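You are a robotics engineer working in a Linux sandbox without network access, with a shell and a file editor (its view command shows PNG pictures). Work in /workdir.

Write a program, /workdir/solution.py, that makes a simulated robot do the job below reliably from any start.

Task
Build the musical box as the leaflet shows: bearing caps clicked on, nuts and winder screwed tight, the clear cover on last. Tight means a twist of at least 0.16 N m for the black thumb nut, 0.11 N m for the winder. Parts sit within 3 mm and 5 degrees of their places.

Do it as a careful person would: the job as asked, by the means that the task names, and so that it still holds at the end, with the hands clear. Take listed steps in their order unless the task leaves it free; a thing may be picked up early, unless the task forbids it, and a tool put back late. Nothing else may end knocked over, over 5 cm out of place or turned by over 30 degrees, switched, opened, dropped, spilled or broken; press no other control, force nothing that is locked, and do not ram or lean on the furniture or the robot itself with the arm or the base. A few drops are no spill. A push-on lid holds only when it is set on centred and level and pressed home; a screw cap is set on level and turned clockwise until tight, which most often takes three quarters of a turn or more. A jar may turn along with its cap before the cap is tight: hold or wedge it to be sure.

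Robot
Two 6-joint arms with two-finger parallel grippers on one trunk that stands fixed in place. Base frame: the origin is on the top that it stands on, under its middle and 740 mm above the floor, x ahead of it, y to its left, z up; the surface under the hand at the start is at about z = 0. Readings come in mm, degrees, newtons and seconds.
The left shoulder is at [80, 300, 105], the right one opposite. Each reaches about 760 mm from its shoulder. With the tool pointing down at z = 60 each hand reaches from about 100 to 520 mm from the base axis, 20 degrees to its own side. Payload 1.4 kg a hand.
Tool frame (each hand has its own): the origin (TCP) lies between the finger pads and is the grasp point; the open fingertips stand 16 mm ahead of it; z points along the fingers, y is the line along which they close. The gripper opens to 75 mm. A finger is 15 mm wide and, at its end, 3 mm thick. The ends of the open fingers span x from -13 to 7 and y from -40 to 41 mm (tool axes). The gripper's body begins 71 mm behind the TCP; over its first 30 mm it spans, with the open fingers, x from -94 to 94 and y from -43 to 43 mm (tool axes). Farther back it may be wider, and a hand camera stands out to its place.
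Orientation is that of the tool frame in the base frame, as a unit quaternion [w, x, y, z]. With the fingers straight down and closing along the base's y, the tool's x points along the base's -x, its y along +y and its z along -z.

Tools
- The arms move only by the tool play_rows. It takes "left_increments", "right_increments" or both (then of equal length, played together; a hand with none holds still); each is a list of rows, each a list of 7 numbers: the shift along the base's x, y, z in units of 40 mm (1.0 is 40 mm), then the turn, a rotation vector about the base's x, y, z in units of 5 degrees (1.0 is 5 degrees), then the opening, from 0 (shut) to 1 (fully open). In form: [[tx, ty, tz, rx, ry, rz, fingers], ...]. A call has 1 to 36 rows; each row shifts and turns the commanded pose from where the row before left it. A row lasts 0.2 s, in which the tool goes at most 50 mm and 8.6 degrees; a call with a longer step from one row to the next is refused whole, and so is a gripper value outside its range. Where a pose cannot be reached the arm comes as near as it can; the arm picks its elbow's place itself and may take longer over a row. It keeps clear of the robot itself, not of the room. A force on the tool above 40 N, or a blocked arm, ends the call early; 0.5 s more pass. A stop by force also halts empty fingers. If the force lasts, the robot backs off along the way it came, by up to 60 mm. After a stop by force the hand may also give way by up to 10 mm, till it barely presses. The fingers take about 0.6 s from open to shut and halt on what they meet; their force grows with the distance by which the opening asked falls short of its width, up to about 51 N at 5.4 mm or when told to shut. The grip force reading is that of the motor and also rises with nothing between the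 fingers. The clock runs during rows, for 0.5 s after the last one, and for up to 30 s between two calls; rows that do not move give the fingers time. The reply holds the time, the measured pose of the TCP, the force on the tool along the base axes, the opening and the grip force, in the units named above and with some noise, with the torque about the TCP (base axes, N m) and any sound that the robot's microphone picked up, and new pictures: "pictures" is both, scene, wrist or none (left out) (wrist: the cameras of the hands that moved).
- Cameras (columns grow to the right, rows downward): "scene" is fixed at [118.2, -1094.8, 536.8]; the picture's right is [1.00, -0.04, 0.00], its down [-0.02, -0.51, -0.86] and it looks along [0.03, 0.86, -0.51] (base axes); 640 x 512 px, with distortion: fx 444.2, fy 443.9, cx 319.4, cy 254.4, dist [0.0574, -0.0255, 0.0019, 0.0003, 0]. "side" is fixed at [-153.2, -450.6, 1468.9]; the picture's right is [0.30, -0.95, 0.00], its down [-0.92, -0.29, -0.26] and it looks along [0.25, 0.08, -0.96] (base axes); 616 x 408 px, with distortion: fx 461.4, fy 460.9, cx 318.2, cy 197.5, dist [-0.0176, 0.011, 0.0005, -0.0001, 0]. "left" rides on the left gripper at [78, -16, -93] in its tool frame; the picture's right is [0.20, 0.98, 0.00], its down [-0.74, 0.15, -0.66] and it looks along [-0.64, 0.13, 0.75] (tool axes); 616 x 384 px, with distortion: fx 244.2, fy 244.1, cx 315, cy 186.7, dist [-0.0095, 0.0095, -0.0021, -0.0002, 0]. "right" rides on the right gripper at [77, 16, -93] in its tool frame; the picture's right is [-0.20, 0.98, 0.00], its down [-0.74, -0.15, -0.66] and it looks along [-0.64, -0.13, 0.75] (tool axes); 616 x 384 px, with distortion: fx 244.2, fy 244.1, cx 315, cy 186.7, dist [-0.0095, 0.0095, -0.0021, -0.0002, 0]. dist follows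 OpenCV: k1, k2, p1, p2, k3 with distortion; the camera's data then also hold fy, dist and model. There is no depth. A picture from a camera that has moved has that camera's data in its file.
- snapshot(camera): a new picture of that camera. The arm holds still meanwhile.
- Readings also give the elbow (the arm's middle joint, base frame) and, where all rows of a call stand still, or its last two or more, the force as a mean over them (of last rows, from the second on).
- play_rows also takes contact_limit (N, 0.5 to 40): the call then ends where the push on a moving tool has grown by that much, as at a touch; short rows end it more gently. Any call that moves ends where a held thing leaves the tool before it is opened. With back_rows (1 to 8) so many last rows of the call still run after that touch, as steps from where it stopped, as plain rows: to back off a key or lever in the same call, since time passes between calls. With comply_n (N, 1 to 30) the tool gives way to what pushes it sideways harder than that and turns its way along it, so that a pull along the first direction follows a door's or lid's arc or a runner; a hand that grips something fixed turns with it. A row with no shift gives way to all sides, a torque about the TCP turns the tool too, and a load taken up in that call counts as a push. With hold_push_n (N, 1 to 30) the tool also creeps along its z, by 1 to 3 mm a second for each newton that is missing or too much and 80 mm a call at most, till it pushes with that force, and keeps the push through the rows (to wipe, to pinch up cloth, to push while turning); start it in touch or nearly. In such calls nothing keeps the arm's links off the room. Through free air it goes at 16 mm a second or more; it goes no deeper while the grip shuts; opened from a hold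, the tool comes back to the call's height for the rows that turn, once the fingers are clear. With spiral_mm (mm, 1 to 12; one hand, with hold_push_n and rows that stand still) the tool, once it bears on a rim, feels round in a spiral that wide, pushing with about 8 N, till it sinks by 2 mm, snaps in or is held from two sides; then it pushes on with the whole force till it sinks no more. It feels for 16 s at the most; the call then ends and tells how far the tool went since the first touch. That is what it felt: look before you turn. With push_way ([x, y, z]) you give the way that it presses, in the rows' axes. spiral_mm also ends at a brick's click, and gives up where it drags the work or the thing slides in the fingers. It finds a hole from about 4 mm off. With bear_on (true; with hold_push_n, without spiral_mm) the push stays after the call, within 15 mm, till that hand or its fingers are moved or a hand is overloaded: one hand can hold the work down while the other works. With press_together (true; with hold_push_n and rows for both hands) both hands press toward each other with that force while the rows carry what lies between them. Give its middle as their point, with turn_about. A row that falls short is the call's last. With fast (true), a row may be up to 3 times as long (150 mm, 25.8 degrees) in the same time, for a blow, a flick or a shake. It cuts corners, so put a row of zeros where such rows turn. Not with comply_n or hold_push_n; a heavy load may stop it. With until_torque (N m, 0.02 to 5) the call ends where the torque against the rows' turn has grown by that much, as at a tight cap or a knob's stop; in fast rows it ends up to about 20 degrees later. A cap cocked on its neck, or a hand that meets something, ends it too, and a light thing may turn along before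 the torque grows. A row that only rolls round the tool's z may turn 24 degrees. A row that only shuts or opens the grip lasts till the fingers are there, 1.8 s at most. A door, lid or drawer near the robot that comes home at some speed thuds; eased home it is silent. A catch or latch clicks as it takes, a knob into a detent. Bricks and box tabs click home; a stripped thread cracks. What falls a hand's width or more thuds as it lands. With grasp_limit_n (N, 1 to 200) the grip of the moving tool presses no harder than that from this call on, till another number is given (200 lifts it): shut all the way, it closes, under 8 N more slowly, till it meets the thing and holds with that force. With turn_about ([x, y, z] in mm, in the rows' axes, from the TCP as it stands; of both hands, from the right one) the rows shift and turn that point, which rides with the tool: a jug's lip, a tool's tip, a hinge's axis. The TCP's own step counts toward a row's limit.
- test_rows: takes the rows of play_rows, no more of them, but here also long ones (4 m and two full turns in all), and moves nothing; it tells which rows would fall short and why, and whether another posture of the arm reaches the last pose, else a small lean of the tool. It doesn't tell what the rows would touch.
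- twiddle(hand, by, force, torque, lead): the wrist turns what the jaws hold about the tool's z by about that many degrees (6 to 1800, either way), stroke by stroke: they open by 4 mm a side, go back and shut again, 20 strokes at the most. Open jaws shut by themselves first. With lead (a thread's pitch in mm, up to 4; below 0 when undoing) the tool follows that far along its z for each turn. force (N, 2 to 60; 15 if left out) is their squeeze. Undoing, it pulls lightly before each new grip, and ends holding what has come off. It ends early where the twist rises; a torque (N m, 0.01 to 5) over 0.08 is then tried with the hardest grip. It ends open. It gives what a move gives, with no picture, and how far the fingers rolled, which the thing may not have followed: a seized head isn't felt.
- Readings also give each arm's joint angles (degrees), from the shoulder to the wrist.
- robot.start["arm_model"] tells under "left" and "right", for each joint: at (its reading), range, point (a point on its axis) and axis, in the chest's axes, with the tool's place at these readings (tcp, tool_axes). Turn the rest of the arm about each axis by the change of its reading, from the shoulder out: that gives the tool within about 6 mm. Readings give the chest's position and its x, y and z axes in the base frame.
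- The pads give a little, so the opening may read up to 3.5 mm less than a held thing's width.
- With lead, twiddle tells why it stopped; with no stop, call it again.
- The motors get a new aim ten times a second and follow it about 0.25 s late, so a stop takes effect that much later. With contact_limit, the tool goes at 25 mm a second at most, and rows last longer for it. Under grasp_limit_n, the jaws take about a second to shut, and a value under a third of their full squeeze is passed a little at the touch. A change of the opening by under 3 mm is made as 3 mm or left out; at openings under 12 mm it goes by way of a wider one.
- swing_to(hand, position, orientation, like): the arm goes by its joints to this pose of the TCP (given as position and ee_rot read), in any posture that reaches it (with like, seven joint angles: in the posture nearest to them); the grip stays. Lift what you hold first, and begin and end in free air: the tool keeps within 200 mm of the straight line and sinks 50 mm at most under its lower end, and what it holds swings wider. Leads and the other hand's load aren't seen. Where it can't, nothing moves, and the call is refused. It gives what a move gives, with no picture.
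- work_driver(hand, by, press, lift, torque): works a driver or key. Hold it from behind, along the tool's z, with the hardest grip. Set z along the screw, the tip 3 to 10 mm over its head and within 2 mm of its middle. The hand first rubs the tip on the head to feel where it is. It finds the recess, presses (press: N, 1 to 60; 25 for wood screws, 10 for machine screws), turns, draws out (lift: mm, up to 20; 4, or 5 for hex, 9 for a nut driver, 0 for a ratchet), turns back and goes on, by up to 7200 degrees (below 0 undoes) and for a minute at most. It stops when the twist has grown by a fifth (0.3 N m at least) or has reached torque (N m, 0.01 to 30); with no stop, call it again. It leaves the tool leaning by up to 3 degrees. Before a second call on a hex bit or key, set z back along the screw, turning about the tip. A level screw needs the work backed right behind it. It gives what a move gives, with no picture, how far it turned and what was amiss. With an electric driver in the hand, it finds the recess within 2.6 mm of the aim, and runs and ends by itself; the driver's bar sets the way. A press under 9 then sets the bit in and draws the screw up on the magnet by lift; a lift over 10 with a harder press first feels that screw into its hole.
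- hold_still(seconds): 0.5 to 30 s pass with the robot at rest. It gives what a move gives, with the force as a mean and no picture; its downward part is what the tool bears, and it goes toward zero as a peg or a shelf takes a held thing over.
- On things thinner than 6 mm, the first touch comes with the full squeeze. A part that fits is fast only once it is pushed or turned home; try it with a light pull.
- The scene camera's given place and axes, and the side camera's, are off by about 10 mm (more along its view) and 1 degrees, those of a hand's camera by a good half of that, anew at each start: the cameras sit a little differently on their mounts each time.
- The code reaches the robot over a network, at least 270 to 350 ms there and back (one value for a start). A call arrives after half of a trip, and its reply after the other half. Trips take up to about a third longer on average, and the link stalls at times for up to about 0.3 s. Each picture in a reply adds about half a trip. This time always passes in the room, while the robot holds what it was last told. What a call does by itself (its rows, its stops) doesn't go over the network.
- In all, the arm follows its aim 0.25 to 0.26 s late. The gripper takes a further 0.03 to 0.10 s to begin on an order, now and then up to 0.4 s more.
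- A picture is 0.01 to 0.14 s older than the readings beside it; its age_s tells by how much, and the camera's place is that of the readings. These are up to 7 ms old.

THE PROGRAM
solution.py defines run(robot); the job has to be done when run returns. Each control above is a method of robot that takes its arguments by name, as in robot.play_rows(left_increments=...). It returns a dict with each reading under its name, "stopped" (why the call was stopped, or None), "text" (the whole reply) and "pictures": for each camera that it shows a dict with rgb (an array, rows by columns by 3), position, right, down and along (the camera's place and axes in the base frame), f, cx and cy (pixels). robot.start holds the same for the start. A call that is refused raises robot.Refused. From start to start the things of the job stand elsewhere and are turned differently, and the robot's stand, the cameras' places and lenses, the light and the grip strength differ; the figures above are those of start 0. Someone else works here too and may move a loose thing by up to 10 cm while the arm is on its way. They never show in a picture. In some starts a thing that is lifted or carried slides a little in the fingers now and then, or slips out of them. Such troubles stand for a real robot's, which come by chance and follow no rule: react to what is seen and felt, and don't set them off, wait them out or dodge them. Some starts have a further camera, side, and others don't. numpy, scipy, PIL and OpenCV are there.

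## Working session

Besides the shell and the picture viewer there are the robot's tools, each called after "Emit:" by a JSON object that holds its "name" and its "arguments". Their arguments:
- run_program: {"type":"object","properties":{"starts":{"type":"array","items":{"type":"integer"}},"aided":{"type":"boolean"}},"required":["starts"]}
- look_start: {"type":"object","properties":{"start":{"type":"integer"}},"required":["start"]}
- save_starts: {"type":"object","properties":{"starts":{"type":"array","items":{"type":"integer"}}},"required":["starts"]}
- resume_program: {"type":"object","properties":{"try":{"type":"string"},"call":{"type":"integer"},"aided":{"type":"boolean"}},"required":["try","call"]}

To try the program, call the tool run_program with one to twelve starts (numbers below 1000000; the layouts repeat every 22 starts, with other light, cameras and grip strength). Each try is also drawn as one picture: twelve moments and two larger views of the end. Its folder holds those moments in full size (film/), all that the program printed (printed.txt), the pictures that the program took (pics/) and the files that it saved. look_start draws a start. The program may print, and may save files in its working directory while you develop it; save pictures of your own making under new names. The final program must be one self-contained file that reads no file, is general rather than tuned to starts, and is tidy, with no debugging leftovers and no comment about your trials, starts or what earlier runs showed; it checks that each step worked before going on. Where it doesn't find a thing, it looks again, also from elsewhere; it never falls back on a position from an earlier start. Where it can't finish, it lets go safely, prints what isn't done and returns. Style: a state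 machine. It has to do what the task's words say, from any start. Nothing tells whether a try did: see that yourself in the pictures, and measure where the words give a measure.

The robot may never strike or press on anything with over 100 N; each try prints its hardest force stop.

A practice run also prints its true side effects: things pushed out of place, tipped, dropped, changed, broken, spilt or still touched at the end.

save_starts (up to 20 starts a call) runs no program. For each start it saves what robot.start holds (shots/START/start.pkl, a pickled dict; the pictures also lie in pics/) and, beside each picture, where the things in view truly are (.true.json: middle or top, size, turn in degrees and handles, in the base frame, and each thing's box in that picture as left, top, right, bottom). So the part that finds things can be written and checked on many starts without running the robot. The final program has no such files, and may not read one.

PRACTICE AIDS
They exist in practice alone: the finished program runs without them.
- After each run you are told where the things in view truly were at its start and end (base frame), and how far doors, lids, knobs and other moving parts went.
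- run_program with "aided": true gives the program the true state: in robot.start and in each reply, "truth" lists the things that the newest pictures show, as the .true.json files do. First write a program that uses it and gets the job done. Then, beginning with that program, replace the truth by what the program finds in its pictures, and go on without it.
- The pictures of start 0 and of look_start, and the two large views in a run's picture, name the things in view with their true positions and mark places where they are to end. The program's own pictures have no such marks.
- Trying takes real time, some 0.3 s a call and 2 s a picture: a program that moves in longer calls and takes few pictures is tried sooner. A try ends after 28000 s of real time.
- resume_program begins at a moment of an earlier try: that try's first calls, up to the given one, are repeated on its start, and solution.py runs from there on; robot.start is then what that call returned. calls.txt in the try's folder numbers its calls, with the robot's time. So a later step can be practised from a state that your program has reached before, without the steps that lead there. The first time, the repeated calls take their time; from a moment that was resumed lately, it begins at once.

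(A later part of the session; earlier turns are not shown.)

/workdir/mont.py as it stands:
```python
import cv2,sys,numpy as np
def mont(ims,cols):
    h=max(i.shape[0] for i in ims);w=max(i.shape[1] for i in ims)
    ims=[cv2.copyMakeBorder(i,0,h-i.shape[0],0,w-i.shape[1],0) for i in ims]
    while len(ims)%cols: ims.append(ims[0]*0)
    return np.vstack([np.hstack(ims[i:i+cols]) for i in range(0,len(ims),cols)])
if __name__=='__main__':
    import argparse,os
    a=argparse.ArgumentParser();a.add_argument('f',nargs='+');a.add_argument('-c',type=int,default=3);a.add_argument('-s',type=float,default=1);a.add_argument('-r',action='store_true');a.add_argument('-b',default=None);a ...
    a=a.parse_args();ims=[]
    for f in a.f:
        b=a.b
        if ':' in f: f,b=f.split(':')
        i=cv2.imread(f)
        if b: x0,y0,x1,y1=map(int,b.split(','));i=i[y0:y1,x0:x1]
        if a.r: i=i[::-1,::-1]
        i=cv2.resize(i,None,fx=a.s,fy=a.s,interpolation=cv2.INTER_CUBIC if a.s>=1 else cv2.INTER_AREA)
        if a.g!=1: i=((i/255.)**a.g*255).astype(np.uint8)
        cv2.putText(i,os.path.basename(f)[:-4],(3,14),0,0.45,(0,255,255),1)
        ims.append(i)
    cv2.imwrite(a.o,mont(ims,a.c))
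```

```bash
cd /workdir && wc -l src/*.py devhook.py mock.py rp.py && cat mk.sh dev.json && cat devhook.py
```

```text
   157 src/a_geom.py
    99 src/b_shape.py
   216 src/c_models.py
   270 src/d_vision.py
   227 src/e_belief.py
   138 src/f_arm.py
   439 src/g_plan.py
   374 src/h_find.py
    97 src/i_eyes.py
   289 src/j_hands.py
   320 src/k_job.py
   134 devhook.py
    71 mock.py
    65 rp.py
  2896 total
#!/bin/sh
cat src/[a-y]_*.py "$@" > devsol.py
printf 'import sys\nsys.path.insert(0, "/workdir")\nfrom devsol import run\n' > solution.py
{}


# ---- development hooks
import os, pickle, time, sys, json, glob, resource, traceback, io
np.set_printoptions(precision=2, suppress=True, linewidth=220)
DEV = dict(calls=0, shown=0, quiet=0, last={})
def log(*a):
    with open('log.txt', 'a') as f: print(*a, file=f)
def show(picture, body, fit, tag=''):
    B = picture.arm.belief
    uv = picture.pixels(apply(fit.T, body.shape.corners)); c = (uv.max(0) + uv.min(0)) / 2; r = float(np.clip((uv.max(0) - uv.min(0)).max() * .75, 45, 260)); sc = 200 / r
    A = np.array([[sc, 0, 200 - sc * c[0]], [0, sc, 200 - sc * c[1]]])
    im = cv2.warpAffine(picture.rgb[:, :, ::-1], A, (400, 400), flags=cv2.INTER_CUBIC); im = ((im / 255.) ** .8 * 255).astype(np.uint8)
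    for u, v in Outline(picture, body.shape, fit.T, B.blockers(picture, body)).uv @ A[:, :2].T + A[:, 2]: cv2.circle(im, (int(u + .5), int(v + .5)), 0, (255, 0, 255), -1)
    DEV['shown'] += 1; name = '%03d_%02d_%s' % (DEV['calls'], DEV['shown'] % 100, body.name.replace(' ', '_'))
    cv2.putText(im, name + ' %.2f' % fit.support + tag, (4, 14), 0, .5, (0, 255, 255), 1); os.makedirs('fit', exist_ok=True); cv2.imwrite('fit/' + name + '.jpg', im, [1, 90])
class Recorder:
    def __init__(s, robot): s.r = robot; s.start = robot.start; s.Refused = robot.Refused
    def __getstate__(s): return {}
    def __getattr__(s, name):
        if name.startswith('__'): raise AttributeError(name)
        def call(**k):
            r = getattr(s.r, name)(**k); DEV['calls'] += 1
            if name == 'test_rows':
                if 'short' in r['text']: log('#%d test' % DEV['calls'], len(list(k.values())[0]), r['text'][:200])
                return r
            os.makedirs('rec', exist_ok=True); q = dict(r)
            q['pictures'] = {h: {**p, 'rgb': cv2.imencode('.png', np.asarray(p['rgb']))[1]} for h, p in (r.get('pictures') or {}).items()}
            pickle.dump((name, k, q), open('rec/%04d.pkl' % DEV['calls'], 'wb'))
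            h = k.get('hand') or ('left' if 'left_increments' in k else 'right'); rows = k.get(h + '_increments')
            o = {a: b for a, b in k.items() if 'increments' not in a}
            if h + '_position' in r:
                tot = np.sum(rows, 0)[:6] * [40, 40, 40, 5, 5, 5] if rows else ''
                extra = [l for l in r['text'].split('\n') if l and not l.startswith(('t:', 'left_', 'right_', 'chest', 'left joints', 'right joints', 'truth'))]
                log('#%d t%.0f %s n%d' % (DEV['calls'], r['t'], h[0], len(rows or ())), np.round(tot, 1) if rows else '', ' '.join('%s=%s' % (a[:5], b) for a, b in o.items()), '-> p', r[h + '_position'], 'F', r[h + '_ft_force'], 'M', r[h + '_torque'], 'gap', r[h + '_finger_gap'], r[h + '_grasp_force'], ('STOP ' + str(r['stopped'])[11:90]) if r['stopped'] else '', ' | '.join(l for l in extra if not l.startswith('stopped in row'))[:400])
            DEV['last'] = r
            return r
        return call
def wrap_method(cls, name, make):
    setattr(cls, name, make(getattr(cls, name)))
def _quiet(f):
    def g(self, *a, **k):
        DEV['quiet'] += 1; t = time.process_time(); before = [b for b in self.belief.bodies if b.T is None]
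        try: return f(self, *a, **k)
        finally:
            DEV['quiet'] -= 1
            for b in before:
                if b.T is not None: log('  FOUND', b.name, b.T[:3, 3], 'yaw %.0f' % bearing(b.T[:, 0]), 'merit %.2f' % DEV.get('merits', {}).get(id(b), 0))
            if time.process_time() - t > 1: log('  find took %.0f s' % (time.process_time() - t))
    return g
for _n in ('find', 'try_at'): wrap_method(Finder, _n, _quiet)
def _enter(f):
    def g(self, body, T, first, pictures, merit):
        DEV.setdefault('merits', {})[id(body)] = merit
        return f(self, body, T, first, pictures, merit)
    return g
wrap_method(Finder, 'enter', _enter)
def _measure(f):
    def g(self, picture, body, pinned=None, spread=None):
        fit = f(self, picture, body, pinned, spread)
        if not DEV['quiet'] and not DEV.get('mock'):
            lk = likeness(picture, body.shape, fit.T, self.blockers(picture, body)) if body.name != 'base' and spread is not SLID else ()
            log('   ', 'wide' if spread is SLID else 'insp' if spread is not None else 'meas', body.name, 'sup %.2f share %.2f surp %.1f' % (fit.support, fit.share, fit.surprise), np.array(lk), fit.move)
            if spread is not SLID: show(picture, body, fit)
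        return fit
    return g
wrap_method(Belief, 'measure', _measure)
def _feel(f):
    def g(self, arm, point, height, *a): log('    feel', point, height); return f(self, arm, point, height, *a)
    return g
wrap_method(Belief, 'feel', _feel)
def _fingers(f):
    def g(self, picture): r = f(self, picture); log('fingers', picture.arm.name, r); return r
    return g
wrap_method(Belief, 'see_fingers', _fingers)
def _play(f):
    def g(self, *a, **k):
        try: return f(self, *a, **k)
        finally:
            job = DEV.get('job')
            if job and self.load is not None and self.load.holder is self and job.steps and DEV.get('state') == 'insert':
                B = job.belief; T = inv(B.base.T) @ B.where(self.load); S = job.step.seat; ax = 0 if job.step.name == 'cylinder' else 2
                if np.linalg.norm(T[:2, 3] - S[:2, 3]) < 10: log('      off', T[:3, 3] - S[:3, 3], 'tilt %.1f' % angle_between(T[:3, ax], S[:3, ax]))
    return g
wrap_method(Arm, 'play', _play)
def _sits(f):
    def g(self, seen):
        r = f(self, seen); ax = 0 if self.step.name == 'cylinder' else 2
        log('    SITS', r, seen[:3, 3] - self.step.seat[:3, 3], 'tilt %.1f' % angle_between(seen[:3, ax], self.step.seat[:3, ax])); return r
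    return g
wrap_method(Job, 'sits', _sits)
def _statics():
    out = {'S' + k: v for k, v in globals().items() if isinstance(v, (Shape, Kind))}
    out.update({'T%d' % i: s for i, s in enumerate(STEPS)})
    for k, kind in KINDS.items(): out.update({'G%s%d' % (k, i): g for i, g in enumerate(kind.grips)})
    return out
class _P(pickle.Pickler):
    ids = {id(v): k for k, v in _statics().items()}
    def persistent_id(self, o): return self.ids.get(id(o))
class _U(pickle.Unpickler):
    def persistent_load(self, k): return _statics().get(k)
def mark(job, state):
    os.makedirs('marks', exist_ok=True); keep = [a.reply for a in job.arms]
    for a in job.arms: a.reply = {k: v for k, v in a.reply.items() if k != 'pictures'}
    _P(open('marks/%04d_%s.pkl' % (DEV['calls'], state), 'wb')).dump(job)
    for a, r in zip(job.arms, keep): a.reply = r
def load_mark(path): return _U(open(path, 'rb')).load()
def _state(name):
    def make(f):
        def g(self):
            DEV['job'], DEV['state'] = self, name; t = time.process_time()
            log('== %s %s  [call %d, setbacks %d, cpu %.0f, rss %d]' % (name.upper(), self.steps[0].name if self.steps else '', DEV['calls'], self.setbacks, t, resource.getrusage(0).ru_maxrss / 1024))
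            if not DEV.get('mock'): mark(self, name)
            try: r = f(self)
            except Setback as e:
                log('!! SETBACK', e, '@', ' < '.join(x.name for x in traceback.extract_tb(e.__traceback__)[::-1] if x.name != 'g')); print('setback at call', DEV['calls'], name, self.steps[0].name if self.steps else '', e); raise
            if name == 'plan' and r is not State.HAND_OVER:
                l = self.leg; K = KINDS[self.part.name].grips
                log('   leg', l.arm.name, K.index(l.grip) if l.grip in K else '*', 'last' if l.last else l.rest[:3, 3] if l.rest is not None else '', 'part at', self.belief.where(self.part)[:3, 3], 'cpu %.1f' % (time.process_time() - t))
            return r
        return g
    return make
for _s in State:
    if _s is not State.DONE: wrap_method(Job, _s.name.lower(), _state(_s.name.lower()))
def run(robot):
    cfg = json.load(open('/workdir/dev.json')); start = os.getcwd().split('start')[-1].split('_')[0]; rec = Recorder(robot)
    if cfg.get('resume') and robot.start['t'] > 0:
        path = cfg['resume'][start]; job = load_mark('/workdir/runs/' + path); name = os.path.basename(path)[:-4]; DEV['calls'] = int(name[:4])
        for a in job.arms: a.robot = rec; a.note(robot.start)
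        exec(cfg.get('patch', ''), globals(), dict(job=job))
        return job.run(State[name[5:].upper()])
    os.makedirs('rec', exist_ok=True); pickle.dump(robot.start, open('rec/start.pkl', 'wb')); job = Job(rec)
    if start in cfg.get('subsets', {}): job.steps = [STEPS[i] for i in cfg['subsets'][start]]
    job.run()
```

```bash
cd /workdir && cat src/k_job.py
```

```text
# ---------------------------------------------------------------- the job

SWEEPS = {"right": [polar(azimuth, 140, 170) for azimuth in (-100, -50, 0, 50, 100)] + [polar(azimuth, 330, 135) for azimuth in (70, 40, 5, -35)],
          "left": [polar(azimuth, 190, 170) for azimuth in (45, 85)]}
LARGE, MOST_SETBACKS = ("cover", "comb", "bar", "cylinder", "barrel"), 14
TOLERANCE = np.array([3.0, 3.0, 5.0])

State = enum.Enum("State", "SURVEY CALIBRATE FIND_BASE NEXT_STEP LOCATE SEARCH PLAN GRASP HAND_OVER SET_DOWN INSERT SCREW PRESS VERIFY "
                           "RECOVER FINISH DONE")


def close_up(body):
    """The place before the tool at which a body shows large and whole."""
    return 25, 35 + min(body.shape.radius, 70)


class Progress:
    """How one step of the leaflet has gone so far."""

    def __init__(self):
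        self.setbacks = self.searches = self.detours = self.presses = self.faults = 0
        self.fastened, self.trouble = False, None


class Job:
    """The state machine. Each state is a method that returns the next state; a setback leads to RECOVER."""

    def __init__(self, robot):
        self.belief = belief = Belief()
        self.arms = [Arm(name, robot, belief) for name in ("right", "left")]
        self.eyes = Eyes(belief)
        self.room = Room(belief, self.arms, self.eyes.table)
        self.hands = Hands(belief, self.eyes, self.room)
        belief.base = belief.add("base", BASE)
        self.leaflet, self.comb_rest, self.cylinder_rest = (belief.add(name, LOOKS[name].shape) for name in ("leaflet", "comb rest", "cylinder rest"))
        self.parts = [belief.add(step.name, KINDS[step.name].shape) for step in STEPS]
        self.steps, self.progress, self.calibrated = list(STEPS), Progress(), False
        self.part = self.leg = self.arm = None

    def run(self, state=State.SURVEY):
        while state is not State.DONE:
            try:
                state = getattr(self, state.name.lower())()
            except Exception as trouble:
                self.progress.trouble, state = trouble, State.RECOVER
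                self.progress.setbacks += 1

    @property
    def step(self):
        return self.steps[0]

    # ---- looking round

    def sweep(self, arm, shifted=0):
        """Pictures of the table from an arm's side; each further sweep takes them from other places."""
        self.hands.park(self.room.other(arm))
        pictures, arm.opening = [], 0.0
        for posture in SWEEPS[arm.name]:
            self.hands.move(arm, posture + np.array([-9 * (shifted % 3), 0, 0, 0, 0, 20 * (-1) ** shifted]) * (shifted > 0), look=True)
            pictures.append(self.eyes.look(arm))
        return pictures

    def among_parts(self, places):
        """Which of some places are those where the kit's parts may lie."""
        base = self.belief.base.T
        return self.eyes.table.holds(places) & (places[:, 1] < base[1, 3] + 130) & (places[:, 0] < base[0, 3] + 250)

    def find_parts(self, pictures):
        """Looks for the large things first, as they hide the small ones."""
        self.eyes.find([part for part in self.parts if part.name in LARGE], pictures, self.among_parts)
        comb, cylinder = (next(part.T for part in self.parts if part.name == name) for name in ("comb", "cylinder"))
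        for rest, T, offset in ((self.comb_rest, comb, 20), (self.cylinder_rest, cylinder, 0)):
            if rest.T is None and T is not None:
                self.eyes.try_at(rest, flat(*apply(T, (offset, 0, 0))[:2], 0, bearing(T[:, 0])), pictures)
        self.eyes.find([self.comb_rest, self.cylinder_rest], pictures, self.among_parts)
        self.eyes.find(self.parts, pictures, self.among_parts)

    def survey(self):
        belief, eyes = self.belief, self.eyes
        for arm in self.arms:
            if arm.gap > FULL_GAP - 2:
                belief.see_fingers(arm.picture())
        pictures = [picture for arm in self.arms[::-1] for picture in self.sweep(arm, self.progress.setbacks)]
        eyes.find([belief.base], pictures, lambda places: places[:, 0] > -60)
        if belief.base.T is None:
            raise Setback("the base is not to be seen")
        for picture in pictures:
            eyes.table.note(picture)
        eyes.find([self.leaflet], pictures, lambda places: places[:, 0] > belief.base.T[0, 3] + 200)
        self.find_parts(pictures)
        if self.leaflet.T is None:
            edge = max(apply(body.T, body.shape.corners)[:, 0].max() for body in belief.placed())
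            belief.put(self.leaflet, shift(edge + 15, belief.base.T[1, 3] - 200), ON_TABLE)
        self.leaflet.shape = LEAFLET_WALL
        self.room.fixtures.append((NEIGHBOURS, shift(*belief.base.T[:2, 3])))
        return State.CALIBRATE

    def calibrate(self):
        """Each arm looks at the base with its wrist turned in several ways, which tells how far off its readings are."""
        for arm in self.arms:
            seen = 0
            for y, roll in ((-45, -70), (45, -20), (-45, 30), (45, 75), (0, -45), (0, 50)):
                point = apply(self.belief.base.T, (-10, y * arm.side, 40))
                T = self.room.viewpoint(arm, point, (-20, 100), roll, body=self.belief.base) if seen < 4 else None
                if T is not None:
                    self.hands.aim = (arm, T)
                    picture = self.hands.travel(arm, T)
                    seen += self.eyes.see_base(picture)
                    self.eyes.find([part for part in self.parts if part.name == "cover"], [picture], self.among_parts)
        self.calibrated = True
        return State.NEXT_STEP

    def find_base(self):
        """Looks for the base, which does not show where it was."""
        base, was = self.belief.base, self.belief.base.T
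        pictures = [picture for arm in self.arms if arm.load is None for picture in self.sweep(arm, self.progress.setbacks)]
        self.belief.lose(base)
        self.eyes.find([base], pictures, lambda places: np.linalg.norm(places - base.last, axis=1) < 160)
        if base.T is None:
            self.belief.put(base, was, ON_TABLE)
        self.eyes.misses = 0
        return self.resume()

    # ---- one step of the leaflet

    def next_step(self):
        self.part, self.progress, self.room.margin = None, Progress(), 1.0
        self.room.mishaps.clear()
        return State.LOCATE if self.steps else State.FINISH

    def locate(self):
        """Chooses the part for the step. One that has just been lost is sought first."""
        loose = [part for part in self.parts if part.name == self.step.name and part.seat is None]
        known = [part for part in loose if part.T is not None]
        if self.part is not None and self.part.T is None and self.progress.searches < 2:
            return State.SEARCH
        if self.part not in known or self.progress.setbacks % 4 == 3:
            self.part = next((part for part in known if part is not self.part), (known or loose)[0])
        return State.PLAN if known else State.SEARCH

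    def search(self):
        """Looks for the part round the place where it was lost, or else all over the table."""
        part, progress, seeker = self.part, self.progress, Seeker(self.room, self.part)
        progress.searches += 1
        if part.last is not None and progress.searches % 3:
            middle, pictures = part.last * (1, 1, 0), []
            for _ in range(1 + progress.searches % 3):
                self.look_again(middle, (-10, 125 + min(part.shape.radius, 70)), pictures, 150)
            points = voxels(middle + (-220, -220, 3), middle + (220, 220, 125), 5).reshape(-1, 3)
        else:
            pictures = [picture for arm in self.arms for picture in self.sweep(arm, progress.searches)]
            self.eyes.find([other for other in self.parts if other.last is None], pictures, self.among_parts)
            points = voxels((-60, -740, 3), (600, 400, 125), 6).reshape(-1, 3)
        clues, points, passed = [Clues(self.room, picture, part) for picture in pictures], points[self.eyes.table.holds(points)], []
        while part.T is None and len(passed) < 3 and (point := seeker.spot(clues, points, passed)) is not None:
            passed.append(point)
            self.look_closely(seeker, point, clues)
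        self.eyes.find([part], pictures, self.among_parts)
        if part.T is None:
            raise Setback("it is not to be found")
        progress.searches, seen = 0, inv(self.belief.base.T) @ part.T
        if self.begun(seen):
            self.belief.seat(part, seen)
            return self.judge(seen)
        return State.PLAN

    def look_again(self, point, place, pictures, reach):
        """Adds a picture of a point to some others, and measures the things within some reach of it. Tells if it could."""
        picture = self.hands.look_at(point, place, self.part, pictures)
        if picture is not None:
            self.eyes.see_around(picture, point, reach, self.part)
            pictures.append(picture)
        return picture is not None

    def look_closely(self, seeker, point, clues):
        """Looks at a likely point from three sides, and enters the part if it is there."""
        pictures, close = [], []
        while len(pictures) < 3 and self.look_again(point, close_up(self.part), pictures, 40 + seeker.outer):
            close.append(Clues(self.room, pictures[-1], self.part))
            point = seeker.spot(clues + close, voxels(point - 25, point + 25, 2).reshape(-1, 3))
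            if point is None:
                return
        seeker.enter(close if len(close) > 1 else clues + close, point)

    def plan(self):
        part, holder, room = self.part, self.part.holder, self.room
        if holder is None:
            self.leg = first_pick(room, part, self.step)
            if self.leg is None:
                room.margin = max(0.0, room.margin - 0.5)
                self.belief.lose(part)
                raise Setback("no hand can pick it up")
            return State.GRASP
        self.leg = next(iter(Route(room, part, self.step).legs), None)
        if self.leg is not None:
            return State.INSERT if self.leg.last else State.SET_DOWN
        if holder.grasp not in KINDS[part.name].grips:
            self.leg = meeting(room, holder, part, Grip(inv(part.T), holder.grasp.width))
            if self.leg is not None:
                return State.HAND_OVER
        self.leg, room.margin = way_down(room, part), max(0.0, room.margin - 0.5)
        return State.SET_DOWN

    def grasp(self):
        self.hands.take(self.part, self.leg)
        return State.PLAN

    def hand_over(self):
        self.hands.hand_over(self.part, self.leg)
        return State.PLAN

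    def set_down(self):
        self.hands.set_down(self.part, self.leg)
        self.progress.detours += 1
        if self.progress.detours > 4:
            raise Setback("no hand can take it to its place")
        return State.PLAN

    def insert(self):
        self.arm, self.progress.presses = self.part.holder, 0
        self.arm.clicks = 0
        self.hands.insert(self.part, self.step, self.leg)
        self.progress.fastened = self.step.clicks and self.arm.clicks > 0
        self.hands.lift(self.arm)
        return State.SCREW if self.step.thread else State.VERIFY

    def screw(self):
        self.arm = self.hands.screw(self.part, self.step)
        self.progress.fastened = True
        self.hands.lift(self.arm)
        return State.VERIFY

    def press(self):
        self.progress.presses += 1
        self.arm = self.hands.press(self.part, self.step)
        self.progress.fastened |= self.step.clicks and self.arm.clicks > 0
        self.hands.lift(self.arm)
        return State.VERIFY

    def verify(self):
        """Looks, if need be from several sides, where the part sits."""
        part, views = self.part, []
        seen = self.eyes.inspect(self.eyes.look(self.arm or self.arms[0]), part, views)
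        while len(views) < 4 and (seen is None or (self.step.misfit(seen) / TOLERANCE).max() > 0.35 + 0.1 * len(views)):
            picture = self.hands.look_at(apply(self.belief.where(part), part.shape.centre), close_up(part), part, [view[0] for view in views])
            if picture is None:
                break
            seen = self.eyes.inspect(picture, part, views)
        if seen is None and not self.progress.fastened:
            self.belief.lose(part)
            raise Setback("it is not to be seen in its place")
        return self.judge(part.seat if seen is None else seen)

    def begun(self, seen):
        """Whether a part that is seen at some pose on the base has at least begun to go into its seat."""
        return (self.step.misfit(seen) < (4, self.step.entry, 12)).all()

    def judge(self, seen):
        """Ends the step if the part, seen at some pose on the base, sits well and is fast. Else tells what to do about it."""
        part, step, progress = self.part, self.step, self.progress
        presses = KINDS[part.name].presses and progress.presses < 1 + step.clicks
        fast = progress.fastened or not (step.thread or step.clicks and presses)
        well = (step.misfit(seen) / TOLERANCE).max() < min(1.0, (0.6 if presses else 0.8) + 0.1 * progress.faults)
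        if fast and well or progress.fastened and progress.faults > 1:
            self.belief.seat(part, step.seat @ turn(2, bearing(seen[:, 0]) - bearing(step.seat[:, 0]) if step.axis is Z else 0))
            self.belief.merge(part)
            self.steps.pop(0)
            return State.NEXT_STEP
        progress.faults += 1
        if progress.fastened and not (step.thread or presses):
            return State.VERIFY
        if progress.fastened or self.begun(seen) and (step.thread or presses):
            self.belief.seat(part, seen)
            return State.SCREW if step.thread else State.PRESS
        self.belief.put(part, self.belief.base.T @ seen, ON_BASE / 4)
        raise Setback("it does not sit in its place")

    # ---- when something goes wrong, and at the end

    def recover(self):
        if self.hands.aim is not None and not isinstance(self.progress.trouble, Slip):
            self.room.mishaps.append(self.hands.aim)
        self.hands.aim = None
        if self.progress.setbacks > MOST_SETBACKS:
            return State.FINISH
        for arm in self.arms:
            self.hands.back_off(arm)
        return State.FIND_BASE if self.calibrated and self.eyes.misses > 2 else self.resume()

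    def resume(self):
        """The state with which the work goes on."""
        if not self.calibrated:
            return State.SURVEY if self.leaflet.shape is LEAFLET else State.CALIBRATE
        if self.part is not None and self.part.seat is not None:
            return State.VERIFY
        return State.PLAN if self.part is not None and self.part.holder else State.LOCATE

    def finish(self):
        """Puts down what a hand still holds, takes both hands away and tells how things stand."""
        for arm in self.arms:
            for action in (self.hands.back_off, self.unload, self.unload, self.hands.park):
                try:
                    action(arm)
                except Exception as trouble:
                    print(f"While the {arm.name} arm got clear: {trouble}.")
        if self.steps:
            print(f"Not done: {', '.join(step.name for step in self.steps)}. Stopped at the {self.step.name}: {self.progress.trouble}.")
        else:
            print("The musical box is built.")
        return State.DONE

    def unload(self, arm):
        if arm.load is not None:
            self.hands.set_down(arm.load, way_down(self.room, arm.load))


def run(robot):
    Job(robot).run()
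```

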